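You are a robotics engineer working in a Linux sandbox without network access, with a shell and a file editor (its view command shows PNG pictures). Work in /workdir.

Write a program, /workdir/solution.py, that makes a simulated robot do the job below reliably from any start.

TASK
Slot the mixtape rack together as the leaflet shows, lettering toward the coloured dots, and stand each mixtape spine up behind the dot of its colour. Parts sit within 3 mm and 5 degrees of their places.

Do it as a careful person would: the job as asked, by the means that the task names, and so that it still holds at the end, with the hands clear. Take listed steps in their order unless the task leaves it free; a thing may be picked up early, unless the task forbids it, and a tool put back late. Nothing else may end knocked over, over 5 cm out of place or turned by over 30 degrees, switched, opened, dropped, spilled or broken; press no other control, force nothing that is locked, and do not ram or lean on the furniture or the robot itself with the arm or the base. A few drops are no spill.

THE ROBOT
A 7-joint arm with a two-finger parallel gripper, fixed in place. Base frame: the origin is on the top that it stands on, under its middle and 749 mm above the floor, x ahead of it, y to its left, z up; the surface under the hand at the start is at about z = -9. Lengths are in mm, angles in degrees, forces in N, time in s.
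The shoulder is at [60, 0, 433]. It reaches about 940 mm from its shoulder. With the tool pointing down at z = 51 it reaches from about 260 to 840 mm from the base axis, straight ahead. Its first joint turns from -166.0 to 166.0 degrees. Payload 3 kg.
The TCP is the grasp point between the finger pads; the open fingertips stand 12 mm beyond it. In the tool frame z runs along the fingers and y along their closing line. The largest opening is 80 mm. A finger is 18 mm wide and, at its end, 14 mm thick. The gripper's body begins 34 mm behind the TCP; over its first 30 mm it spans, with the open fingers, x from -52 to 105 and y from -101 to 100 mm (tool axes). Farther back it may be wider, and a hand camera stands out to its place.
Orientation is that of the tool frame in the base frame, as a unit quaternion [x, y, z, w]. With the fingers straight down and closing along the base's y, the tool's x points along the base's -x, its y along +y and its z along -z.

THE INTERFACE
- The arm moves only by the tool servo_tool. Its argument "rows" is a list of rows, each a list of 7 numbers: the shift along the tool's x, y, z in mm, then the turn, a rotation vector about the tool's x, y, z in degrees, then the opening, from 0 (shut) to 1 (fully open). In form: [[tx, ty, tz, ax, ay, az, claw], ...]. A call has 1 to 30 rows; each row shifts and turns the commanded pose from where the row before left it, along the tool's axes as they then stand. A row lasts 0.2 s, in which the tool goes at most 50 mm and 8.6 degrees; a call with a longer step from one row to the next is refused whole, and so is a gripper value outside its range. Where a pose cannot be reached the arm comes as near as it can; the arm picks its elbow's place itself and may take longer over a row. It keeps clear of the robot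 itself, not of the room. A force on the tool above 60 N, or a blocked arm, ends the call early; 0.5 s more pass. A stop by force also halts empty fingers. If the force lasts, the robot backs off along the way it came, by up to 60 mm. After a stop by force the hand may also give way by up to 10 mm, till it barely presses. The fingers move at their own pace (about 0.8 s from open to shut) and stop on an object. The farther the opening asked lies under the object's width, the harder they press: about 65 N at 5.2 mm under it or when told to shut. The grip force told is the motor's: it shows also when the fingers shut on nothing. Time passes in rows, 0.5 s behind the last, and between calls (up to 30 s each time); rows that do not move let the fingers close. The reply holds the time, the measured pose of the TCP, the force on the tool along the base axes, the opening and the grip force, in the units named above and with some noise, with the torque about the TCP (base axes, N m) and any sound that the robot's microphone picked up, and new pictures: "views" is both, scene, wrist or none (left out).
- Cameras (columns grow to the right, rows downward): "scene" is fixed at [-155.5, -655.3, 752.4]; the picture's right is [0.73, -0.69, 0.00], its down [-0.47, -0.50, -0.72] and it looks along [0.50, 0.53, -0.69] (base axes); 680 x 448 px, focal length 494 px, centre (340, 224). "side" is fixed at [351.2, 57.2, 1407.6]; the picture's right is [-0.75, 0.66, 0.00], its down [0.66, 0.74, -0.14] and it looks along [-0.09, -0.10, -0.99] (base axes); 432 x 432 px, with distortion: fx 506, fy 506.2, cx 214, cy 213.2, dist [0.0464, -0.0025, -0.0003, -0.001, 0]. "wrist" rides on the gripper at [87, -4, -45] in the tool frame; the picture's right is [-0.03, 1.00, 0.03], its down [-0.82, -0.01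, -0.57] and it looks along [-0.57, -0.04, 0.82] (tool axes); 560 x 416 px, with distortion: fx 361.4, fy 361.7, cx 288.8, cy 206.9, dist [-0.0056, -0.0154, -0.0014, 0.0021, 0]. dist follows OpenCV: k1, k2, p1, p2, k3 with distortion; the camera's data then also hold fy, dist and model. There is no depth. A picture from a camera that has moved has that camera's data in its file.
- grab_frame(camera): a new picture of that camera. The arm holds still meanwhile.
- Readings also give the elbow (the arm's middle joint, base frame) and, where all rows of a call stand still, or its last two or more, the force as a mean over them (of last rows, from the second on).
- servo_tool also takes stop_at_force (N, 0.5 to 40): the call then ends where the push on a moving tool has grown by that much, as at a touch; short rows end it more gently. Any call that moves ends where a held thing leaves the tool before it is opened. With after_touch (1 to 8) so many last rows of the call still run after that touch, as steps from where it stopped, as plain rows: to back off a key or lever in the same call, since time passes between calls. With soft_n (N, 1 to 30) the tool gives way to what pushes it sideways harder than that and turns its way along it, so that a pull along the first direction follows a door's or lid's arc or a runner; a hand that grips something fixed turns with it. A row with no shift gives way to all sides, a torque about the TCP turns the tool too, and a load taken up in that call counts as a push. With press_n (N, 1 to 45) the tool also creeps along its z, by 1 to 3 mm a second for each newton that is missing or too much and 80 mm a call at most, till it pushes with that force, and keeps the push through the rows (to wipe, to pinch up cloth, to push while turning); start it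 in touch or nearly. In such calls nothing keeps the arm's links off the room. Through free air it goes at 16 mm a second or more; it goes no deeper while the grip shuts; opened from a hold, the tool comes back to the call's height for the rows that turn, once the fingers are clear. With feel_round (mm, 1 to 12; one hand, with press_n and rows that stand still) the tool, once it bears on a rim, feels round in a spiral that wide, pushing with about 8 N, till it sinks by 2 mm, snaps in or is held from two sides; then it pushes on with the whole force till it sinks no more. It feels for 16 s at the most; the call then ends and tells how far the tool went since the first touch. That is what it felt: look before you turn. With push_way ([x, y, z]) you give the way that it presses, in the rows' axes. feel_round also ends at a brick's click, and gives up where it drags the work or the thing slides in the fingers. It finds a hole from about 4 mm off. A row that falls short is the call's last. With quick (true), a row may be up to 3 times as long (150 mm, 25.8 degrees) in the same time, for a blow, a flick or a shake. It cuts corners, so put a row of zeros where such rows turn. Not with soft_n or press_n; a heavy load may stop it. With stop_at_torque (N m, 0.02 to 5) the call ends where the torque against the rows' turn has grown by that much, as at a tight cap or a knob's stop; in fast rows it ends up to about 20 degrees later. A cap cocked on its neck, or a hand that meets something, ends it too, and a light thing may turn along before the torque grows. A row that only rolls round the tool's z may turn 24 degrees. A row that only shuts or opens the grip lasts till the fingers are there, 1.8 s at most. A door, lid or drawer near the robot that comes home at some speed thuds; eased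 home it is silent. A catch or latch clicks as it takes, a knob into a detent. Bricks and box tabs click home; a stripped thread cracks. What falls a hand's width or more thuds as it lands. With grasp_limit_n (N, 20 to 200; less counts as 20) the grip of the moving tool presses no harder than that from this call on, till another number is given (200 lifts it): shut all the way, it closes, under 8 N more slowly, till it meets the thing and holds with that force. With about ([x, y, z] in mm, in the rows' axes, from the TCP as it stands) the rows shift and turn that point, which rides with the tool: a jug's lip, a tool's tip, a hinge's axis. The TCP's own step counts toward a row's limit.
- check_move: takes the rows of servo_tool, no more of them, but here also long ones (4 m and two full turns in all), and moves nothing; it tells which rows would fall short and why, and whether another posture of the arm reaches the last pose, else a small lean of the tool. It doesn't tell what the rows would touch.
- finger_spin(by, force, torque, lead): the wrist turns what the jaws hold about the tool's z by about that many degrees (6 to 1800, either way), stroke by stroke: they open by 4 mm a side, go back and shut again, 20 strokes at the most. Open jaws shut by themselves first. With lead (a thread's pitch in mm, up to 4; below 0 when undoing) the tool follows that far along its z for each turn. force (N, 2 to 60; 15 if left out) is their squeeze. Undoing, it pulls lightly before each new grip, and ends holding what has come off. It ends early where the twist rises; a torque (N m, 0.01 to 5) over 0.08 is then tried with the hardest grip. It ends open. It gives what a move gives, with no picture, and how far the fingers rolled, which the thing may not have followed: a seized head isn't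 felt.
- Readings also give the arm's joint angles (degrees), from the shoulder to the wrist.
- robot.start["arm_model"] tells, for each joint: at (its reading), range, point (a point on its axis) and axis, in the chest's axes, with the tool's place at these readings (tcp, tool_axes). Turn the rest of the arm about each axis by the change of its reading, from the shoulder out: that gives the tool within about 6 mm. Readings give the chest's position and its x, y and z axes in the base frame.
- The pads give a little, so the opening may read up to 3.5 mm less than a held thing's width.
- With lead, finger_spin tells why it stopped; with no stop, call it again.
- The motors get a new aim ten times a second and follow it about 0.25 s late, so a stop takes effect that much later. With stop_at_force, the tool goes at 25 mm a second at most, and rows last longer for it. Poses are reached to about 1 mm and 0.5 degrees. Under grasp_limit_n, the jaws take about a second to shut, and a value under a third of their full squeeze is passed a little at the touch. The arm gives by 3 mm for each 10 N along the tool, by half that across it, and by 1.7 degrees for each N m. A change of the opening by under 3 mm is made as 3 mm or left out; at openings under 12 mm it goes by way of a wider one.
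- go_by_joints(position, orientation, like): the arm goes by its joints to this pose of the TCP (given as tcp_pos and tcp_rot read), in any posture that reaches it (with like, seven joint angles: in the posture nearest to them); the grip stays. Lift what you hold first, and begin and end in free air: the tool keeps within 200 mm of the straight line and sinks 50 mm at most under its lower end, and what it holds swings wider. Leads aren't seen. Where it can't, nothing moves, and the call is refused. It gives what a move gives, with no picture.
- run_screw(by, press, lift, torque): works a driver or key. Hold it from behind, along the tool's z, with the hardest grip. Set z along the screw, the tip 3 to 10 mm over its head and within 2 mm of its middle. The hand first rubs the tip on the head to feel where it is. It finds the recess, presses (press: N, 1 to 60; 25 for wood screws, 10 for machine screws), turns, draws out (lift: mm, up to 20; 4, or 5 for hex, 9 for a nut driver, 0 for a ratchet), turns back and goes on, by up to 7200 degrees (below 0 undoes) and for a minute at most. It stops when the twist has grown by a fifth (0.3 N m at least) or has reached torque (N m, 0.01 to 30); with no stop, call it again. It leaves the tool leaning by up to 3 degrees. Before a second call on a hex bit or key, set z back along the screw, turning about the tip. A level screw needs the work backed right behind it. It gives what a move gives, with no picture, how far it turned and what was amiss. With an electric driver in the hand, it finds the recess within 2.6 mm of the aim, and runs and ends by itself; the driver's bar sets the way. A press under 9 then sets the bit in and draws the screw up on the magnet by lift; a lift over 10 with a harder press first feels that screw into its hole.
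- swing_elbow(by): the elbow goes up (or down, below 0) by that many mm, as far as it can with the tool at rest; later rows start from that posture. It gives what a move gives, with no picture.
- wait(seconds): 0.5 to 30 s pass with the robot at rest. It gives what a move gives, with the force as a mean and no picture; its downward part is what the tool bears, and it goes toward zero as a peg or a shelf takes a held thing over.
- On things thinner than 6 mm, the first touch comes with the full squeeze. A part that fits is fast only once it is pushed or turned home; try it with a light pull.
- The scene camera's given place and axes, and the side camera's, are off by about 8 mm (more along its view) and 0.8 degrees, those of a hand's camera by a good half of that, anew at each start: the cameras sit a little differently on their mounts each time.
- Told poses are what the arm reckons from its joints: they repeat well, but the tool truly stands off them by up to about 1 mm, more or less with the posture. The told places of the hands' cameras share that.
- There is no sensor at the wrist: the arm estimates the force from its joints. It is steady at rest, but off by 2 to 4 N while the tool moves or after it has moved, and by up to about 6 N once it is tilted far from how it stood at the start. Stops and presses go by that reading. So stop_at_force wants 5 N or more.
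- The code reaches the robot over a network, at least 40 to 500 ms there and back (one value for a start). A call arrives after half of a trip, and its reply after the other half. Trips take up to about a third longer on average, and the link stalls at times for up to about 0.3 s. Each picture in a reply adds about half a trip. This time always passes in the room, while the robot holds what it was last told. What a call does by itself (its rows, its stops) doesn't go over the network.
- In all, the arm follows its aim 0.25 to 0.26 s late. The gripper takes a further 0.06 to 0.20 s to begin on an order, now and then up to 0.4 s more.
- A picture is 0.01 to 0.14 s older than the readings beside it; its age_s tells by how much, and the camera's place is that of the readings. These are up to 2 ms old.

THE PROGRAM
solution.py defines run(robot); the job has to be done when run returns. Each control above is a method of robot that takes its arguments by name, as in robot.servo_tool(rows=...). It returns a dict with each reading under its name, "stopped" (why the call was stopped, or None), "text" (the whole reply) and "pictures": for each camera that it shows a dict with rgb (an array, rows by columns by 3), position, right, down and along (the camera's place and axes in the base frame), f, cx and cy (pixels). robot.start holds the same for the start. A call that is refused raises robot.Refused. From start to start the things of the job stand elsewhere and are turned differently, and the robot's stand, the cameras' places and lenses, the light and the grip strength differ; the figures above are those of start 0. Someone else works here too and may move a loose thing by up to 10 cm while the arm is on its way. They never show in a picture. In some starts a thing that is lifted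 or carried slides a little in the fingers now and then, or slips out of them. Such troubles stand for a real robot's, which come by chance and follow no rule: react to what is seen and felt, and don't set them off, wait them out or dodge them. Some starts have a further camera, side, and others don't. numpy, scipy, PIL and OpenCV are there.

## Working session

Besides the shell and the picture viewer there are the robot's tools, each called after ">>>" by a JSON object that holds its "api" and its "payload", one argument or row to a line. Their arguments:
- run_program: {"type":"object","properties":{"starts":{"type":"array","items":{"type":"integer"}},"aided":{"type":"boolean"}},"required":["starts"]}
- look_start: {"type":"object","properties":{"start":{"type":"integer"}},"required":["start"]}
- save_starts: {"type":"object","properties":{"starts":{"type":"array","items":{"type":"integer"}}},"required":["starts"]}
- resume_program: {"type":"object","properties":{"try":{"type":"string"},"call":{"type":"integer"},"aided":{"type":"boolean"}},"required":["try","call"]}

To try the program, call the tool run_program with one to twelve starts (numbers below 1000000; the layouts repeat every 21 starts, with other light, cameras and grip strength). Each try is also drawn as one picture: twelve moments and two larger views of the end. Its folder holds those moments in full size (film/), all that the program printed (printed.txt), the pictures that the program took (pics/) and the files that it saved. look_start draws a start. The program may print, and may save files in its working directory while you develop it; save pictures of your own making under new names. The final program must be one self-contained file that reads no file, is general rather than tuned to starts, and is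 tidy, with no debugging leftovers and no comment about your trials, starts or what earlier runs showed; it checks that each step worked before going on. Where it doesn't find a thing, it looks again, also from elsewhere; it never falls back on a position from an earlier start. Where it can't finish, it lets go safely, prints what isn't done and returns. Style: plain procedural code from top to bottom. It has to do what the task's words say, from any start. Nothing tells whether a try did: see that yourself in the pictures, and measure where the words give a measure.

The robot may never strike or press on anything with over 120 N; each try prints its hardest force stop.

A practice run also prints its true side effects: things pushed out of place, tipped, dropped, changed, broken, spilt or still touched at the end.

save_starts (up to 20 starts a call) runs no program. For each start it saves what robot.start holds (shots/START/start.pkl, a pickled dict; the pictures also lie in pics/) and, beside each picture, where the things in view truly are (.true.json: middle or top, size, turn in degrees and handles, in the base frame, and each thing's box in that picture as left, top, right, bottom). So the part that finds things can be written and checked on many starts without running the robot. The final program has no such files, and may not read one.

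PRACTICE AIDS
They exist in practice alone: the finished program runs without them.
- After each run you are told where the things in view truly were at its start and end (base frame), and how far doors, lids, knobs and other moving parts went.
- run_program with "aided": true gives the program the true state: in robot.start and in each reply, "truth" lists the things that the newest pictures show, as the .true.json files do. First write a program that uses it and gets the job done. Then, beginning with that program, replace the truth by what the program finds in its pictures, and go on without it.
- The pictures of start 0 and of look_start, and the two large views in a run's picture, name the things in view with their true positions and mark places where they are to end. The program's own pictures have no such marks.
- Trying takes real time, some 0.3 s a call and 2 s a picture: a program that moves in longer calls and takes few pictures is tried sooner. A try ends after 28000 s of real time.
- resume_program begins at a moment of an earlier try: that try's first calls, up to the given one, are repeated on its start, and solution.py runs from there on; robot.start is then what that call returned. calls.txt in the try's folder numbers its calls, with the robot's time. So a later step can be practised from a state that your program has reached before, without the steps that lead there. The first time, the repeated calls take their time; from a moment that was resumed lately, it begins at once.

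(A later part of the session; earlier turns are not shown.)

```bash
cd /workdir && ls && cat build.sh && wc -l src/* && cat src/a_head.py src/b_shapes.py
```

```text
build.sh
pics
runs
shots
solution.py
src
start0
tmp
#!/bin/bash
cd /workdir
if [ "$1" = final ]; then cat src/[a-z]_*.py | grep -v '#dev$' > solution.py; else cat src/[a-z]_*.py tmp/devtail.py > solution.py; fi
python3 -c "import ast;ast.parse(open('solution.py').read())"; python3 -m pyflakes solution.py 2>/dev/null; wc -l solution.py
   59 src/a_head.py
   72 src/b_shapes.py
  233 src/c_fit.py
  130 src/d_find.py
  111 src/e_arm.py
  188 src/f_move.py
  235 src/g_survey.py
   76 src/h_grasp.py
  306 src/i_work.py
 1410 total
"""Slots the mixtape rack together and stands each mixtape behind the dot of its colour.

Lengths are in mm and angles in degrees. A pose is a 4 x 4 matrix. A part's own frame has its origin in
the middle of its lower edge, x along it, y through its thickness and z up. The base has its dots at -x.
"""
import itertools

import cv2
import numpy as np
from scipy.optimize import linear_sum_assignment
from scipy.sparse.csgraph import dijkstra
from scipy.spatial import cKDTree
from scipy.spatial.transform import Rotation


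# ---------------------------------------------------------------- poses

def shift(x=0.0, y=0.0, z=0.0):
    pose = np.eye(4)
    pose[:3, 3] = x, y, z
    return pose


def turn(x=0.0, y=0.0, z=0.0):
    pose = np.eye(4)
    pose[:3, :3] = Rotation.from_rotvec([x, y, z], degrees=True).as_matrix()
    return pose


def pose_of(six):
    return shift(*six[:3]) @ turn(*six[3:])


def six_of(pose):
    return np.r_[pose[:3, 3], Rotation.from_matrix(pose[:3, :3]).as_rotvec(degrees=True)]


def inverse(pose):
    return np.linalg.inv(pose)


def moved(pose, points):
    return np.asarray(points, float) @ np.swapaxes(pose[..., :3, :3], -1, -2) + pose[..., None, :3, 3]


def apart(a, b):
    """Distance and angle between two poses."""
    six = six_of(inverse(a) @ b)
    return np.linalg.norm(six[:3]), np.linalg.norm(six[3:])


def heading(pose):
    return np.degrees(np.arctan2(pose[1, 0], pose[0, 0]))


def unit(vectors):
    return vectors / np.maximum(np.linalg.norm(vectors, axis=-1, keepdims=True), 1e-9)


# ---------------------------------------------------------------- the kit's shapes, up to a scale that is measured

SLOTS = (168.25, 56.1, -56.1, -168.25)
BAYS = tuple(middle + step for middle in (112.17, 0, -112.17) for step in (35, 0, -35))
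BASE_TOP, RIB_TOP, DOT_X, NOTCH_X = 21, 33, -71, 61.1
SEAT_Z = {"divider": 5, "sign": 29.7, "rail": 29.7, "tape": BASE_TOP}
UPRIGHT = turn(x=90)
ACROSS = turn(z=90) @ turn(x=90)


def prism(frame, half, *loops):
    """Outlines in a frame's xy plane, drawn out by `half` to both sides."""
    loops = [np.array(loop, float) for loop in loops]
    return {"frame": frame, "half": half, "from": np.concatenate(loops),
            "to": np.concatenate([np.roll(loop, -1, 0) for loop in loops])}


def rectangle(x0, x1, y0, y1):
    return [(x0, y0), (x1, y0), (x1, y1), (x0, y1)]


def mirrored(half_outline):
    return half_outline + [(-x, y) for x, y in reversed(half_outline)]


def notch(middle, half, mouth, floor, bevel=2.5):
    """A notch with a bevelled mouth, as a piece of an outline that runs towards +x."""
    lip = mouth + np.sign(floor - mouth) * bevel
    return [(middle - half - bevel, mouth), (middle - half, lip), (middle - half, floor),
            (middle + half, floor), (middle + half, lip), (middle + half + bevel, mouth)]


def shape(prisms):
    """Prisms, their bounds, and points spread over their edges."""
    starts, ends = [], []
    for part in prisms:
        a, b = ([moved(part["frame"], np.c_[corners, np.full(len(corners), side * part["half"])]) for side in (-1, 1)]
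                for corners in (part["from"], part["to"]))
        starts += [a[0], a[1], a[0]]
        ends += [b[0], b[1], a[1]]
    starts, spans = np.concatenate(starts), np.concatenate(ends) - np.concatenate(starts)
    lengths = np.linalg.norm(spans, axis=1)
    counts = np.where(lengths < 3, 0, np.maximum(3, lengths // 3)).astype(int)
    edge = np.repeat(np.arange(len(counts)), counts)
    along = np.concatenate([np.arange(1, n + 1) / (n + 1) for n in counts])
    return {"prisms": prisms, "points": starts[edge] + spans[edge] * along[:, None], "tangents": unit(spans)[edge],
            "edge": edge, "weights": counts[edge] ** -0.5, "half": np.ptp(starts, axis=0) / 2}


def base_shape():
    plate = prism(shift(z=BASE_TOP / 2), BASE_TOP / 2, rectangle(-79.9, 79.9, -185, 185),
                  *[rectangle(-35.45, 35.45, y - 4.3, y + 4.3) for y in SLOTS])
    ribs = [((a + b) / 2, 8.25, 6) for a, b in zip(BAYS, BAYS[1:]) if a - b < 36]
    ribs += [(y + side * 8.8, 3, 0.7) for y in SLOTS for side in (-1, 1) if abs(y + side) < SLOTS[0]]
    return shape([plate] + [prism(shift(y=y) @ ACROSS, 40.1, mirrored([(foot, BASE_TOP), (top, RIB_TOP)]))
                            for y, foot, top in ribs])


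def divider_shape():
    outline = [(33.5, 0), (35, 1.5), (35, 16), (78, 16), (78, 61)] + notch(NOTCH_X, 3.45, 61, 42.8)[::-1]
    return shape([prism(UPRIGHT, 4, mirrored(outline))])


def board_shape(height):
    notches = notch(SLOTS[1], 4.6, 0, 18.2) + notch(SLOTS[0], 4.6, 0, 18.2)
    return shape([prism(UPRIGHT, 3, mirrored(notches + [(185, 0), (185, height - 4), (181, height)]))])


SHAPES = {"base": base_shape(), "divider": divider_shape(), "sign": board_shape(100), "rail": board_shape(36),
          "tape": shape([prism(UPRIGHT, 8.45, rectangle(-54.45, 54.45, 0, 70))])}
```

```bash
cd /workdir && cat src/c_fit.py src/d_find.py
```

```text
# ---------------------------------------------------------------- pictures

def told_camera(picture):
    pose = shift(*picture["position"])
    pose[:3, :3] = Rotation.from_matrix(np.array([picture["right"], picture["down"], picture["along"]]).T).as_matrix()
    return pose


def told_tool(reply):
    pose = shift(*reply["tcp_pos"])
    pose[:3, :3] = Rotation.from_quat(reply["tcp_rot"]).as_matrix()
    return pose


def view_of(picture):
    image = np.asarray(picture["rgb"], np.float32)
    smooth = cv2.GaussianBlur(image, (0, 0), 0.6)
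    return {"image": smooth, "camera": told_camera(picture), "dist": picture.get("dist", [0] * 5),
            "focal": np.array([picture["f"], picture.get("fy", picture["f"])]),
            "centre": np.array([picture["cx"], picture["cy"]]) - 0.5,
            "grain": np.median(np.linalg.norm(np.diff(smooth, axis=1), axis=2))}


def wrist_view(world, picture, width):
    view = view_of(picture)
    view.update(tool=view["camera"] @ inverse(world["told_mount"]), slack=np.eye(4), width=width)
    view["camera"] = view["tool"] @ world["mount"]
    return view


def pixels(view, points):
    """Pixels of points that are given in the camera's frame."""
    depth = np.maximum(points[..., 2], 1e-3)
    x, y = points[..., 0] / depth, points[..., 1] / depth
    k1, k2, p1, p2, k3 = view["dist"]
    a, b = np.clip(x, -1.2, 1.2), np.clip(y, -0.9, 0.9)
    r = a * a + b * b
    gain = 1 + r * (k1 + r * (k2 + r * k3))
    bent = np.stack([x * gain + 2 * p1 * a * b + p2 * (r + 2 * a * a),
                     y * gain + 2 * p2 * a * b + p1 * (r + 2 * b * b)], -1)
    return np.clip(bent * view["focal"] + view["centre"], -9999, 9999)


def project(view, points):
    return pixels(view, moved(inverse(view["camera"]), points))


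def in_picture(view, spots, border=2):
    rows, columns = view["image"].shape[:2]
    return np.all((spots >= border) & (spots <= np.array([columns, rows]) - 1 - border), -1)


def colours_at(view, spots):
    """Colours at a two-dimensional array of pixels."""
    return cv2.remap(view["image"], spots.astype(np.float32), None, cv2.INTER_LINEAR, borderMode=cv2.BORDER_REPLICATE)


def rays(view, spots):
    flat = (np.asarray(spots, float).reshape(-1, 1, 2) - view["centre"]) / view["focal"]
    flat = cv2.undistortPoints(flat, np.eye(3), np.array(view["dist"], float)).reshape(-1, 2)
    return unit(np.c_[flat, np.ones(len(flat))] @ view["camera"][:3, :3].T)


def on_level(view, spots, z):
    """Where the rays through these pixels meet the level z."""
    eye, ways = view["camera"][:3, 3], rays(view, spots)
    return eye + ways * ((z - eye[2]) / np.minimum(ways[:, 2:], -1e-3))


# ---------------------------------------------------------------- fitting shapes to the edges in pictures

# How far a pose may be off, along and about its own axes.
ARM_SLACK = np.array([0.5, 0.5, 0.5, 0.08, 0.08, 0.08])
MOUNT_SPREAD = np.array([4, 4, 6, 0.7, 0.7, 0.7])


def placed(world, thing, view):
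    """What takes a thing's shape to its place and size at the time of a picture."""
    pose = view["tool"] @ view["slack"] @ thing["pose"] if thing.get("held") else thing["pose"]
    return pose @ np.diag([world["scale"]] * 3 + [1])


def blocked(part, pose, eye, points):
    """Which points a prism hides from the eye."""
    back = inverse(pose @ part["frame"])
    eye, points = moved(back, [eye]), moved(back, points)
    ways = points - 0.5 * unit(points - eye) - eye + 1e-7
    low, high = np.r_[part["from"].min(0), -part["half"]], np.r_[part["from"].max(0), part["half"]]
    enter = np.maximum(np.minimum((low - eye) / ways, (high - eye) / ways).max(1), 0)
    leave = np.minimum(np.maximum((low - eye) / ways, (high - eye) / ways).min(1), 1)
    hidden = leave > enter + 2e-5
    if hidden.any():
        start = (eye + ways * (enter[:, None] + 1e-5))[hidden, None, :2]
        way = (ways * (leave - enter)[:, None])[hidden, None, :2]
        a, b = part["from"] - start, part["to"] - start
        side_a, side_b = (way[..., 0] * c[..., 1] - way[..., 1] * c[..., 0] for c in (a, b))
        crossing = (side_a > 0) != (side_b > 0)
        where = (a[..., 0] * b[..., 1] - a[..., 1] * b[..., 0]) / np.where(crossing, side_b - side_a, 1)
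        crossing &= where > 0
        hidden[hidden] = (crossing.sum(1) % 2 == 1) | (crossing & (where < 1)).any(1)
    return hidden


def visible(world, view, points, things):
    """Which points lie in the picture, hidden neither by these things nor by the robot."""
    screens = [(part, placed(world, thing, view)) for thing in things for part in thing["form"]["prisms"]]
    screens += [(prism(pose, half[2] + 3, rectangle(-half[0] - 3, half[0] + 3, -half[1] - 3, half[1] + 3)), np.eye(4))
                for pose, half in STAND]
    if "tool" in view:
        finger = np.array([(0.3, 14), (16, 14), (17, -4), (31, -24), (31, -40), (0.3, -40)]) + [view["width"] / 2, 0]
        screens += [(prism(ACROSS, 12, finger * [side, 1]), view["tool"] @ view["slack"]) for side in (-1, 1)]
    seen = in_picture(view, project(view, points), 4)
    for part, pose in screens:
        if seen.any():
            seen[seen] = ~blocked(part, pose, view["camera"][:3, 3], points[seen])
    return seen


def edge_hits(world, view, thing, things, reach):
    """For the points on a thing's edges that should be seen, the edge in the picture within `reach` pixels."""
    form, pose = thing["form"], placed(world, thing, view)
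    index = np.flatnonzero(visible(world, view, moved(pose, form["points"]), things))
    spots = project(view, moved(pose, form["points"][index]))
    steps = project(view, moved(pose, form["points"][index] + form["tangents"][index])) - spots
    long_enough = np.linalg.norm(steps, axis=1) > 0.35
    index, spots, steps = index[long_enough], spots[long_enough], steps[long_enough]
    if len(index) < 6:
        return None
    tangents = unit(steps)
    normals = tangents[:, ::-1] * [1, -1]

    # The search stops half way to the next edge of the same thing.
    near = cKDTree(spots).query(spots, min(24, len(index)))[1]
    gaps = spots[near] - spots[:, None]
    beside = np.einsum("nkc,nc->nk", gaps, normals)
    rival = ((form["edge"][index][near] != form["edge"][index][:, None])
             & (abs(np.einsum("nkc,nc->nk", tangents[near], tangents)) > 0.9)
             & (abs(np.einsum("nkc,nc->nk", gaps, tangents)) < 1.8 * np.linalg.norm(steps, axis=1)[:, None]))
    upper = np.where(rival & (beside >= 0), beside, 99).min(1)
    lower = np.where(rival & (beside < 0), beside, -99).max(1)

    offsets = np.arange(-reach - 1, reach + 1.1, 0.5)
    line = spots[:, None] + offsets[:, None] * normals[:, None]
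    profile = sum(colours_at(view, line + step * tangents[:, None]) for step in (-1.5, 0, 1.5)) / 3
    slope = np.linalg.norm(profile[:, 2:] - profile[:, :-2], axis=2)
    before, here, after, offsets = slope[:, :-2], slope[:, 1:-1], slope[:, 2:], offsets[2:-2]
    floor = 0.8 + 1.1 * view["grain"]
    peak = (here >= before) & (here > after) & (here > floor)
    own = (offsets <= upper[:, None] / 2 + 0.3) & (offsets >= lower[:, None] / 2 - 0.3)
    merit = (peak & own) * np.sqrt(here) * np.exp(-(offsets / reach) ** 2)
    rows, best = np.arange(len(index)), merit.argmax(1)
    found = merit[rows, best] > 0
    a, b, c = before[rows, best], here[rows, best], after[rows, best]
    miss = offsets[best] + 0.25 * (c - a) / np.maximum(2 * b - a - c, 1e-6)
    crowding = np.clip((np.minimum(upper, -lower) - 1.5) / 3, 0.15, 1)
    weights = form["weights"][index] * crowding * b * b / (b * b + 9 * floor * floor)
    return {"view": view, "thing": thing, "index": index[found], "normals": normals[found], "weights": weights[found],
            "spots": (spots + miss[:, None] * normals)[found], "expected": index,
            "confirmed": (peak & (abs(offsets) <= 1.1)).any(1)}


def misses_and_slopes(world, hit):
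    """How far the shape lies off the edges found, and how that changes with mount, scale, arm slack and pose."""
    view, thing = hit["view"], hit["thing"]
    held = thing.get("held", False)
    own = thing["form"]["points"][hit["index"]] * world["scale"]
    to_tool = thing["pose"] if held else inverse(view["tool"] @ view["slack"]) @ thing["pose"]
    in_tool = moved(to_tool, own)
    in_camera = moved(inverse(world["mount"]), in_tool)
    misses = ((pixels(view, in_camera) - hit["spots"]) * hit["normals"]).sum(1)
    pull = hit["normals"] * view["focal"] / in_camera[:, 2:]
    by_camera = np.c_[pull, -(pull * in_camera[:, :2]).sum(1) / in_camera[:, 2]]
    by_tool = by_camera @ world["mount"][:3, :3].T
    by_own = by_tool @ to_tool[:3, :3]
    mount, slack, pose = (np.c_[g, np.radians(np.cross(p, g))]
                          for p, g in ((in_camera, -by_camera), (in_tool, -by_tool), (own - thing["pivot"][:3, 3], by_own)))
    slopes = np.c_[mount, (own * by_own).sum(1) / world["scale"], slack * (not held), pose]
    return misses, slopes, np.hypot(0.35, 0.1 * np.linalg.norm(pull, axis=1))


def adjust(world, views, things, hits, reach, calibrate):
    """Moves the things, within their "spread" about their "prior", till their edges lie on those found."""
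    first_thing = 7 + 6 * len(views)
    slack = ARM_SLACK if len(views) > 1 else ARM_SLACK * 1e-3
    spread = np.concatenate([np.r_[MOUNT_SPREAD, 0.05] * (1 if calibrate else 1e-5)]
                            + [slack] * len(views) + [thing["spread"] for thing in things])
    for _ in range(3):
        strain = np.concatenate([np.r_[six_of(inverse(world["told_mount"]) @ world["mount"]), 0] * calibrate]
                                + [six_of(view["slack"]) for view in views]
                                + [six_of(inverse(thing["prior"]) @ thing["pose"] @ thing["pivot"]) for thing in things])
        matrix, vector = np.diag(spread ** -2.0), strain / spread ** 2
        for v, t, hit in hits:
            misses, slopes, noise = misses_and_slopes(world, hit)
            weights = hit["weights"] / noise ** 2 / (1 + (misses / np.maximum(1.5 * noise, reach / 3)) ** 2)
            columns = np.r_[0:7, 7 + 6 * v:13 + 6 * v, first_thing + 6 * t:first_thing + 6 * t + 6]
            matrix[np.ix_(columns, columns)] += slopes.T @ (slopes * weights[:, None])
            vector[columns] += slopes.T @ (misses * weights)
        step = -np.linalg.solve(matrix, vector)
        if calibrate:
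            world["mount"] = world["mount"] @ pose_of(step[:6])
            world["scale"] += step[6]
        for view, six in zip(views, step[7:first_thing].reshape(-1, 6)):
            view["slack"] = view["slack"] @ pose_of(six)
            view["camera"] = view["tool"] @ view["slack"] @ world["mount"]
        for thing, six in zip(things, step[first_thing:].reshape(-1, 6)):
            thing["pose"] = thing["pose"] @ thing["pivot"] @ pose_of(six) @ inverse(thing["pivot"])


def all_hits(world, views, things, others, reach):
    hits = [(v, t, edge_hits(world, view, thing, things + others, reach))
            for v, view in enumerate(views) for t, thing in enumerate(things)]
    return [entry for entry in hits if entry[2]]


def fit(world, views, things, others=(), reaches=(10, 6, 4, 2.5, 2), calibrate=False):
    """Fits things to pictures. Each gets a "match": the share of its edges that the pictures confirm."""
    for reach in reaches:
        hits = all_hits(world, views, things, list(others), reach)
        adjust(world, views, things, hits, reach, calibrate)
    for t, thing in enumerate(things):
        weights = [(thing["form"]["weights"][hit["expected"]], hit["confirmed"]) for _, k, hit in hits if k == t]
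        thing["shown"] = sum(w.sum() for w, _ in weights)
        thing["match"] = sum(w[good].sum() for w, good in weights) / max(thing["shown"], 5)
    return hits


def guess(kind, pose, spread, held=False):
    """A thing to be fitted. A held one has its pose in the tool's frame, and turns about the point that is gripped."""
    pivot = shift(*inverse(pose)[:3, 3] * held)
    return {"kind": kind, "form": SHAPES[kind], "pose": pose, "held": held, "pivot": pivot, "prior": pose @ pivot,
            "spread": np.array(spread, float)}


# ---------------------------------------------------------------- finding things

COUNT = {"divider": len(SLOTS), "sign": 1, "rail": 1, "tape": len(BAYS)}
STANDING_SPREAD = {kind: (6, 6, 0.7, 0.15 if kind == "tape" else 2, 0.3, 3) for kind in COUNT}
SEATED_SPREAD = {kind: (2, 1, 0.3, 0.7, 0.3, 1) if kind == "tape" else (2, 2, 2, 2, 1.5, 1.5) for kind in COUNT}
BASE_SPREAD = (20, 20, 40, 0.15, 0.15, 3)
RACK_SPREAD = (2, 2, 0.7, 0.1, 0.1, 0.7)


def flat_picture(view, frame, xs, ys):
    """The picture as it lies on a grid in a frame's xy plane, and where the picture covers that grid."""
    spots = project(view, moved(frame, np.stack([*np.meshgrid(xs, ys), np.zeros((len(ys), len(xs)))], -1)))
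    return colours_at(view, spots), in_picture(view, spots)


def base_pattern(scale, step):
    """The base from above: light wood with dark ribs, on a darker ground."""
    x, y = np.meshgrid(np.arange(-96, 96) + 0.5, np.arange(-204, 204) + 0.5)
    x, y = abs(x) / scale, y / scale
    rib = (x < 40) & (abs(y) < 172) & (abs(y[..., None] - np.array(BAYS)).min(-1) > 9)
    pattern = np.where((x < 80) & (abs(y) < 185), np.where(rib, 0.3, 1.0), 0.45).astype(np.float32)
    return cv2.resize(pattern, None, fx=1 / step, fy=1 / step, interpolation=cv2.INTER_AREA)


def base_candidates(view, middle, radius, headings, scales, step):
    """Poses round `middle` at which the picture looks like the base, as (likeness, pose, scale), the best first."""
    grid = np.arange(-radius, radius, step) + step / 2
    patterns = [base_pattern(scale, step) for scale in scales]
    found = []
    for angle in headings:
        frame = shift(*middle) @ turn(z=angle)
        colours, covered = flat_picture(view, frame @ shift(z=BASE_TOP + 3), grid, grid)
        wood = np.sqrt(np.maximum(colours @ np.float32([1, 0.5, -0.7]), 0))
        wood[~covered] = wood[covered].mean() if covered.any() else 0
        wood[::2, ::2] += 1
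        for scale, pattern in zip(scales, patterns):
            _, likeness, _, corner = cv2.minMaxLoc(cv2.matchTemplate(wood, pattern, cv2.TM_CCOEFF_NORMED))
            place = np.add(corner, np.divide(pattern.shape[::-1], 2)) * step - radius
            found.append((likeness, frame @ shift(*place), scale))
    return sorted(found, key=lambda entry: -entry[0])


def trace(view):
    """Adds to a view its straight lines and, for each of twelve directions, a map of where edges run that way."""
    bright = 16 * np.sqrt(view["image"])
    dx, dy = (cv2.Sobel(cv2.GaussianBlur(bright, (0, 0), 0.6), cv2.CV_32F, *order) for order in ((1, 0), (0, 1)))
    floor = 6 + 1.5 * np.median(np.hypot(dx, dy).max(2))
    edges = cv2.Canny((8 * dx).astype(np.int16), (8 * dy).astype(np.int16), 8 * floor, 12 * floor, L2gradient=True) > 0
    doubled = np.angle(((dx + 1j * dy) ** 2).sum(2))
    maps = []
    for direction in range(12):
        fitting = edges & (np.cos(doubled + np.pi - direction * np.pi / 6) > 0.8)
        near = np.exp(-(cv2.distanceTransform(np.uint8(~fitting), cv2.DIST_L2, 3) / 1.8) ** 2)
        maps.append(near - cv2.blur(near, (41, 41)))
    lines = [cv2.createLineSegmentDetector().detect(np.uint8(np.minimum(bright[..., k], 255)))[0] for k in range(3)]
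    view["lines"] = np.concatenate([np.zeros((1, 2, 2))] + [found.reshape(-1, 2, 2) for found in lines if found is not None])
    view["edges"] = np.array(maps)


def support(view, poses, points, tangents):
    """How well edges in a picture bear out these points at each of the poses, and which lie in the picture."""
    spots = project(view, moved(poses, points))
    steps = project(view, moved(poses, points + tangents)) - spots
    inside = in_picture(view, spots)
    direction = np.round(np.arctan2(steps[..., 1], steps[..., 0]) * 12 / np.pi).astype(int) % 12
    spots = np.round(spots * inside[..., None]).astype(int)
    return view["edges"][direction, spots[..., 1], spots[..., 0]] * inside, inside


def top_lines(world, views, kind):
    """Poses, right but for a shift along the part, that put a part's top edge on a line which the pictures agree on."""
    length, thickness, height = size_of(world, kind)
    ends = np.concatenate([on_level(view, view["lines"], world["level"] + height).reshape(-1, 2, 3) for view in views])
    ends = np.concatenate([ends, ends[:, ::-1]])
    spans = np.linalg.norm(ends[:, 1] - ends[:, 0], axis=1)
    usable = (spans > 35) & (spans < length + 25)
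    ends, spans = ends[usable], spans[usable]
    poses = np.tile(np.eye(4), (len(ends), 1, 1))
    poses[:, :3, :3] = about(2, np.arctan2(*(ends[:, 1] - ends[:, 0]).T[1::-1]))
    poses[:, :3, 3] = ends.mean(1)
    poses = poses @ shift(0, thickness / 2, -height)
    points = np.array([(x, y, height) for x in np.linspace(-40, 40, 11) for y in (-thickness / 2, thickness / 2)])
    good, inside = np.sum([support(view, poses, points, [1, 0, 0]) for view in views], (0, 3))
    chosen = []
    for number in np.argsort(-good / (inside + 20) * spans ** 0.1):
        near = [six_of(inverse(poses[other]) @ poses[number]) for other in chosen
                if np.linalg.norm(poses[other, :2, 3] - poses[number, :2, 3]) < length / 3]
        if not any(abs(six[1]) < 2 and abs((six[5] + 90) % 180 - 90) < 2 for six in near):
            chosen.append(number)
        if len(chosen) == 20 + 3 * COUNT[kind]:
            break
    return [(poses[number], abs(length - spans[number]) / 2 + 6) for number in chosen]


def part_candidates(world, views, kind):
    """Places at which a part of this kind seems to stand, as (likeness, part)."""
    form, found = SHAPES[kind], []
    index = np.flatnonzero(np.diff(np.floor(np.cumsum(form["weights"]) * 1.5), prepend=0))
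    points, tangents = form["points"][index] * world["scale"], form["tangents"][index]
    for pose, play in top_lines(world, views, kind):
        poses = pose @ np.array([shift(x=x) for x in np.arange(-play, play, 1.5)])
        good = inside = np.zeros(len(poses))
        for view in views:
            seen = ~blocked(form["prisms"][0], placed(world, {"pose": pose}, view), view["camera"][:3, 3], moved(pose, points))
            more_good, more_inside = support(view, poses, points[seen], tangents[seen])
            good, inside = good + more_good.sum(1), inside + more_inside.sum(1)
        likeness = good / (inside + len(points) / 2)
        found.append((likeness.max(), guess(kind, poses[likeness.argmax()], STANDING_SPREAD[kind])))
    return found


def find_parts(world, views):
    """Adds to the known things those of the missing parts that the pictures show."""
    for view in views:
        if "edges" not in view:
            trace(view)
    found = [entry for kind in COUNT if missing(world, kind) for entry in part_candidates(world, views, kind)]
    for likeness, part in sorted(found, key=lambda entry: -entry[0]):
        others = [bounds(world, thing) for thing in world["things"] if not thing["held"]]
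        if likeness > 0.12 and missing(world, part["kind"]) and box_gap([np.eye(4)], [bounds(world, part)], others)[0] > -2:
            fit(world, views, [part], world["things"], reaches=(4, 2.5, 2))
            log("cand", part["kind"], round(likeness, 2), round(part["match"], 2), round(part["shown"]), six_of(part["pose"]))  #dev
            if part["match"] > 0.55:
                world["things"].append(part)


def missing(world, kind):
    return COUNT[kind] - sum(thing["kind"] == kind for thing in world["things"])
```

```bash
cd /workdir && cat src/e_arm.py src/f_move.py
```

```text
# ---------------------------------------------------------------- the arm and what it must keep clear of

def box(x0, x1, y0, y1, z0, z1):
    low, high = np.array([x0, y0, z0], float), np.array([x1, y1, z1], float)
    return shift(*(low + high) / 2), (high - low) / 2


SHOULDER, UPPER_ARM, FOREARM, WRIST = np.array([(60, 0, 433), (82.5, 0, 316), (-82.5, 0, 384), (-88, 0, 207)])
JOINT_RANGE = np.array([(-164, 164), (-99, 99), (-164, 164), (30, 174), (-164, 164), (-33, 125), (-209, 119)], float)
STAND = [box(-195, 150, -130, 215, 70, 100), box(-95, 132, -80, 80, 100, 240), box(-190, -135, 145, 200, 100, 1000)]
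HAND = [box(-23, 23, -102, 102, -60, -34), box(-32, 32, -102, 102, -105, -60), box(-45, 45, -92, 92, -150, -105),
        box(-53, -25, -19, 19, -95, -51), box(62, 116, -22, 22, -85, -38), box(25, 70, -10, 10, -100, -62)]
# Balls round the links: the link's number, the middle in the link's frame, the radius.
BALLS = np.array([(1, 0, -75, 0, 58), (1, 0, -25, 0, 60), (1, 0, -30, -70, 60), (1, 0, 0, -120, 60), (1, 0, 0, -170, 60),
                  (2, 0, 25, 0, 60), (2, 0, 75, 0, 58), (2, 0, 30, 70, 60), (2, 0, 0, 120, 58), (2, 0, 0, 170, 58),
                  (3, 0, 0, 230, 58), (3, 82, 55, 316, 56), (4, 0, -55, 0, 56), (4, -80, 0, 80, 58),
                  (5, 0, 0, -230, 56), (5, 0, 45, -170, 48), (5, 0, 85, -110, 36), (5, 0, 90, -55, 38),
                  (5, 0, 82, 0, 50), (5, 0, 35, 0, 50), (6, 0, -5, 0, 50), (6, -88, 0, -35, 48), (6, -88, 0, 25, 48)], float)
TRUNK, FAR_LINKS = BALLS[:, 0] <= 2, BALLS[:, 0] >= 5


def about(axis, angles):
    """Rotation matrices about y (axis 1) or z (axis 2) for angles in radians."""
    angles = np.asarray(angles, float)
    i, j = (axis + 1) % 3, (axis + 2) % 3
    matrix = np.zeros(angles.shape + (3, 3))
    matrix[..., axis, axis] = 1
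    matrix[..., i, i] = matrix[..., j, j] = np.cos(angles)
    matrix[..., j, i], matrix[..., i, j] = np.sin(angles), -np.sin(angles)
    return matrix


def arm_at(postures):
    """The tool's poses and the balls' middles for rows of joint angles."""
    angles = np.radians(np.atleast_2d(postures))
    rotation, origin = np.eye(3), np.tile(SHOULDER, (len(angles), 1))
    balls = np.zeros((len(angles), len(BALLS), 3))
    for joint, offset in enumerate((None, None, UPPER_ARM, FOREARM, None, WRIST, None)):
        rotation = rotation @ about(2 - joint % 2, angles[:, joint])
        own = BALLS[:, 0] == joint + 1
        balls[:, own] = origin[:, None] + BALLS[own, 1:4] @ rotation.transpose(0, 2, 1)
        if offset is not None:
            origin = origin + rotation @ offset
    tools = np.tile(np.eye(4), (len(angles), 1, 1))
    tools[:, :3, :3], tools[:, :3, 3] = rotation, origin
    return tools, balls


def postures_for(tool, step=3.0):
    """Rows of joint angles that bring the tool to a pose, one for each `step` of the last joint and each branch."""
    q7 = np.radians(np.repeat(np.arange(*JOINT_RANGE[6], step), 4))
    wrist_branch, shoulder_branch = np.tile([1, 1, -1, -1], len(q7) // 4), np.tile([1, -1], len(q7) // 2)
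    sixth = tool[:3, :3] @ about(2, -q7)
    span = np.einsum("nij,ni->nj", sixth, tool[:3, 3] - sixth @ WRIST - SHOULDER)
    upper, fore = np.linalg.norm(UPPER_ARM), np.linalg.norm(FOREARM)
    with np.errstate(invalid="ignore"):
        q4 = (np.arccos(((span ** 2).sum(1) - upper ** 2 - fore ** 2) / (2 * upper * fore))
              + np.arccos(UPPER_ARM @ FOREARM / upper / fore))
        in_fourth = about(1, -q4) @ UPPER_ARM + FOREARM
        q6 = (wrist_branch * np.arccos(in_fourth[:, 2] / np.hypot(span[:, 0], span[:, 2]))
              - np.arctan2(span[:, 0], span[:, 2]))
        in_fifth = np.einsum("nij,nj->ni", about(1, q6), span)
        q5 = np.arctan2(0, in_fourth[:, 0]) - np.arctan2(in_fifth[:, 1], in_fifth[:, 0])
        third = sixth @ about(1, -q6) @ about(2, -q5) @ about(1, -q4)
        q2 = shoulder_branch * np.arccos(third[:, 2, 2])
        q1 = np.arctan2(shoulder_branch * third[:, 1, 2], shoulder_branch * third[:, 0, 2])
        q3 = np.arctan2(shoulder_branch * third[:, 2, 1], -shoulder_branch * third[:, 2, 0])
        postures = (np.degrees(np.c_[q1, q2, q3, q4, q5, q6, q7]) - JOINT_RANGE[:, 0]) % 360 + JOINT_RANGE[:, 0]
        return postures[np.all((postures > JOINT_RANGE[:, 0] + 2) & (postures < JOINT_RANGE[:, 1] - 2), 1)]


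def stacked(boxes):
    return np.array([pose for pose, _ in boxes]), np.array([half for _, half in boxes])


def box_gap(carriers, carried, boxes):
    """For each carrier pose, the least gap between the boxes that it carries and the fixed boxes."""
    (own, own_half), (fixed, fixed_half) = stacked(carried), stacked(boxes)
    relative = inverse(np.asarray(carriers)[:, None] @ own)[:, :, None] @ fixed
    other = np.swapaxes(relative[..., :3, :3], -1, -2)
    crossed = np.cross(np.eye(3)[:, None], other[..., None, :, :]).reshape(other.shape[:-2] + (9, 3))
    axes = np.concatenate([np.broadcast_to(np.eye(3), other.shape), other, unit(crossed + 1e-6)], -2)
    gaps = (abs(axes @ relative[..., :3, 3:]) - abs(axes) @ own_half[:, None, :, None]
            - abs(axes @ relative[..., :3, :3]) @ fixed_half[:, :, None])
    return gaps.max((3, 4)).min((1, 2))


def ball_gap(middles, radii, boxes):
    poses, halves = stacked(boxes)
    beyond = abs(moved(inverse(poses), middles[:, None])) - halves[:, None]
    return (np.linalg.norm(np.maximum(beyond, 0), axis=-1) - radii).min((1, 2))


def arm_gap(postures, boxes, carried):
    """For each posture, the least gap of the links to the boxes, the stand, each other and what the tool carries."""
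    tools, balls = arm_at(postures)
    radii = BALLS[:, 4]
    between = np.linalg.norm(balls[:, TRUNK, None] - balls[:, None, FAR_LINKS], axis=-1)
    return np.min([ball_gap(balls[:, ~TRUNK], radii[~TRUNK], boxes + STAND),
                   ball_gap(moved(inverse(tools), balls[:, TRUNK]), radii[TRUNK], carried),
                   (between - radii[TRUNK, None] - radii[FAR_LINKS]).min((1, 2))], 0)


def awkwardness(postures):
    """Least with the elbow up and all joints far from their ends."""
    room = np.minimum(postures - JOINT_RANGE[:, 0], JOINT_RANGE[:, 1] - postures)
    q2, q3 = np.radians(postures[:, 1:3]).T
    return (3 * (np.maximum(1 - room / [25, 25, 25, 12, 25, 25, 25], 0) ** 2).sum(1) + 2 * (np.sin(q2) * np.sin(q3)) ** 2
            + (postures[:, 2] / 110) ** 2 + (postures[:, 4] / 110) ** 2)


# ---------------------------------------------------------------- moving

TRAVEL_HEIGHT = 135


class Trouble(Exception):
    """A step did not work."""


def size_of(world, kind):
    return 2 * SHAPES[kind]["half"] * world["scale"]


def bounds(world, thing):
    half = size_of(world, thing["kind"]) / 2
    return thing["pose"] @ shift(z=half[2]), half


def fingers(width):
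    return [box(-9, 9, -width / 2 - 14, width / 2 + 14, -8, 12), box(-11, 11, -width / 2 - 26, width / 2 + 26, -34, -16)]


def carried_boxes(world):
    return HAND + fingers(world["opening"]) + [bounds(world, thing) for thing in world["things"] if thing["held"]]


def obstacles(world, but=None):
    """Boxes round the things, the table, and the whole strip behind the kit in which the leaflet leans."""
    boxes = [bounds(world, thing) for thing in world["things"] if thing is not but and not thing["held"]]
    boxes.append(box(-2000, 2000, -2000, 2000, -500, world["floor"]))
    if "kit" in world:
        pose, half = box(0, 150, -600, 600, 0, 335)
        boxes.append((world["kit"] @ shift(x=172) @ turn(y=30) @ pose, half))
    return boxes


def note(world, reply, aim):
    """Keeps a reply, and the pose from which the next rows count."""
    tool = told_tool(reply)
    distance, angle = apart(aim, tool)
    world.update(reply=reply, tool=tool, posture=np.array(reply["joint angles"]),
                 aim=aim if distance < 1.5 and angle < 0.8 and not reply["stopped"] else tool)


def rows_to(start, goal, opening, pace):
    six = six_of(inverse(start) @ goal)
    count = int(max(1, np.ceil(np.linalg.norm(six[:3]) / pace), np.ceil(np.linalg.norm(six[3:]) / min(pace / 2, 7))))
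    return [[*(turn(*-six[3:] * row / count)[:3, :3] @ six[:3] / count).tolist(), *(six[3:] / count).tolist(),
             float(opening) / 80] for row in range(count)]


def slide(robot, world, *legs, **options):
    """Straight moves, each leg a (pose, mm a row). Tells whether the last pose was reached."""
    rows, goal = [], world["aim"]
    for pose, pace in legs:
        rows += rows_to(goal, pose, world["opening"], pace)
        goal = pose
    for first in range(0, len(rows), 30):
        reply = robot.servo_tool(rows=rows[first:first + 30], **options)
        if reply["stopped"] or "out of reach" in reply["text"]:
            break
    note(world, reply, goal)
    distance, angle = apart(goal, world["tool"])
    return not reply["stopped"] and distance < 4 and angle < 2.5


def set_opening(robot, world, opening):
    world["opening"] = opening
    note(world, robot.servo_tool(rows=[[0, 0, 0, 0, 0, 0, float(opening) / 80]] * 2), world["aim"])
    return world["reply"]["gripper_width"]


def posture_chain(world, tools, carried):
    """The handiest clear postures in which the arm follows these poses, as far as it can, and what they cost."""
    boxes, chains, costs = obstacles(world), None, None
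    for tool in tools:
        postures = postures_for(tool)
        if not len(postures):
            break
        gaps = arm_gap(postures, boxes, carried)
        own = awkwardness(postures) + 6 * np.maximum(1 - gaps / 40, 0) ** 2 + np.where(gaps < 3, np.inf, 0)
        if chains is None:
            longer, totals = postures[:, None], own + np.linalg.norm(postures - world["posture"], axis=1) / 600
        else:
            steps = abs(postures[:, None] - chains[:, -1]).max(2)
            ways = costs + np.where(steps < 30, (steps / 8) ** 2, np.inf)
            longer, totals = np.concatenate([chains[ways.argmin(1)], postures[:, None]], 1), own + ways.min(1)
        if totals.min() == np.inf:
            break
        chains, costs = longer, totals
    if chains is None:
        return np.inf, []
    return costs.min() / chains.shape[1] + 3 * (len(tools) - chains.shape[1]), chains[costs.argmin()]


def way_is_clear(world, start, goal, height):
    """Whether the arm keeps its distance from everything while its joints run straight to another posture."""
    postures = np.linspace(start, goal, int(abs(goal - start).max() / 4) + 5)
    tools, boxes, carried = arm_at(postures)[0], obstacles(world), carried_boxes(world)
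    gone = np.r_[0, np.cumsum(np.linalg.norm(np.diff(tools[:, :3, 3], axis=0), axis=1))]
    lean = np.degrees(np.arccos(np.clip(-tools[:, 2, 2], -1, 1)))
    gaps = np.minimum(box_gap(tools, carried, boxes + STAND), arm_gap(postures, boxes, carried))
    above = box_gap(tools, carried, [box(-2000, 2000, -2000, 2000, -2000, world["floor"])])
    return lean.max() < max(lean[0], lean[-1]) + 25 and all(
        np.all(room >= np.minimum(wanted, np.minimum(room[0] + rise * gone, room[-1] + rise * (gone[-1] - gone)) - 3))
        for room, wanted, rise in ((gaps, 25, 0.08), (above, height - 15, 0.5)))


def route(world, goal, height):
    """Postures that lead clear of everything to the goal posture, or None."""
    if way_is_clear(world, world["posture"], goal, height):
        return [goal]
    nodes, carried = [world["posture"], goal], carried_boxes(world)
    ends = arm_at(nodes)[0]
    middle = ends.mean(0)[:3, 3]
    for posture, tool in zip(nodes[:2], ends):
        outward = unit((tool[:3, 3] - SHOULDER) * [1, 1, 0])
        for rise, out, along in itertools.product((30, 90, 180, 300), (-70, 0, 70, 160), (0, 1)):
            options = postures_for(shift(*outward * out + (middle - tool[:3, 3]) * along + [0, 0, rise]) @ tool, 6.0)
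            if len(options):
                nodes.append(options[(np.linalg.norm(options - posture, axis=1) + 30 * awkwardness(options)).argmin()])
    nodes = np.array(nodes)
    gaps = np.minimum(box_gap(arm_at(nodes)[0], carried, obstacles(world) + STAND), arm_gap(nodes, obstacles(world), carried))
    nodes = nodes[(gaps > 25) | (np.arange(len(nodes)) < 2)]
    lengths = np.linalg.norm(nodes[:, None] - nodes, axis=2) + 30
    for _ in range(500):
        distances, towards = dijkstra(lengths, indices=1, return_predecessors=True)
        if distances[0] > 1e5:
            break
        path = [0]
        while path[-1] != 1:
            path.append(towards[path[-1]])
        bad = next(((a, b) for a, b in zip(path, path[1:]) if not way_is_clear(world, nodes[a], nodes[b], height)), None)
        if bad is None:
            return list(nodes[path[1:]])
        lengths[bad] = lengths[bad[::-1]] = 1e6
    return None


def travel(robot, world, goal):
    """Goes through free air to a posture."""
    postures = route(world, goal, world["headroom"]) or route(world, goal, 0)
    if postures is None:
        raise Trouble("there is no clear way for the arm")
    while postures:
        tool = arm_at(postures[0])[0][0]
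        try:
            note(world, robot.go_by_joints(position=tool[:3, 3].tolist(), like=postures[0].tolist(),
                                           orientation=Rotation.from_matrix(tool[:3, :3]).as_quat().tolist()), tool)
        except robot.Refused as refusal:
            log("  refused", world["posture"], postures[0], refusal)  #dev
            if abs(postures[0] - world["posture"]).max() < 12 or len(postures) > 12:
                raise Trouble(f"the arm refused a move ({refusal})") from None
            postures.insert(0, (world["posture"] + postures[0]) / 2)
            continue
        if abs(postures[0] - world["posture"]).max() > 15: log("  other posture", world["posture"], postures[0])  #dev
        if world["reply"]["stopped"]:
            raise Trouble(f"the arm was stopped on its way ({world['reply']['stopped']})")
        postures.pop(0)


def snap(robot, world):
    return wrist_view(world, robot.grab_frame(camera="wrist")["pictures"]["wrist"], world["reply"]["gripper_width"])


def look(robot, world, target, distance, bearing, slant):
    """A picture of a point from a handy pose near this distance, compass bearing and slant, or None."""
    choices, carried = [], carried_boxes(world)
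    changes = itertools.product((0, -20, 20, -45, 45, -90, 90, 180), (0, -12, 12, 25), (0, -40, 50, 120))
    for price, swing, tip, back in sorted((abs(s) / 25 + abs(t) / 15 + abs(b) / 50, s, t, b) for s, t, b in changes):
        if choices and price > min(cost for cost, _ in choices):
            break
        camera = (shift(*target) @ turn(z=bearing + swing + 90) @ turn(x=180 - slant - tip) @ shift(z=-distance - back))
        tool = camera @ inverse(world["told_mount"])
        if box_gap([tool], carried, obstacles(world) + STAND)[0] > 25:
            cost, postures = posture_chain(world, [tool], carried)
            choices += [(cost + price, posture) for posture in postures]
    for _, posture in sorted(choices, key=lambda choice: choice[0])[:4]:
        try:
            travel(robot, world, posture)
        except Trouble:
            if world["reply"]["stopped"]:
                raise
            continue
        return snap(robot, world)
    return None
```

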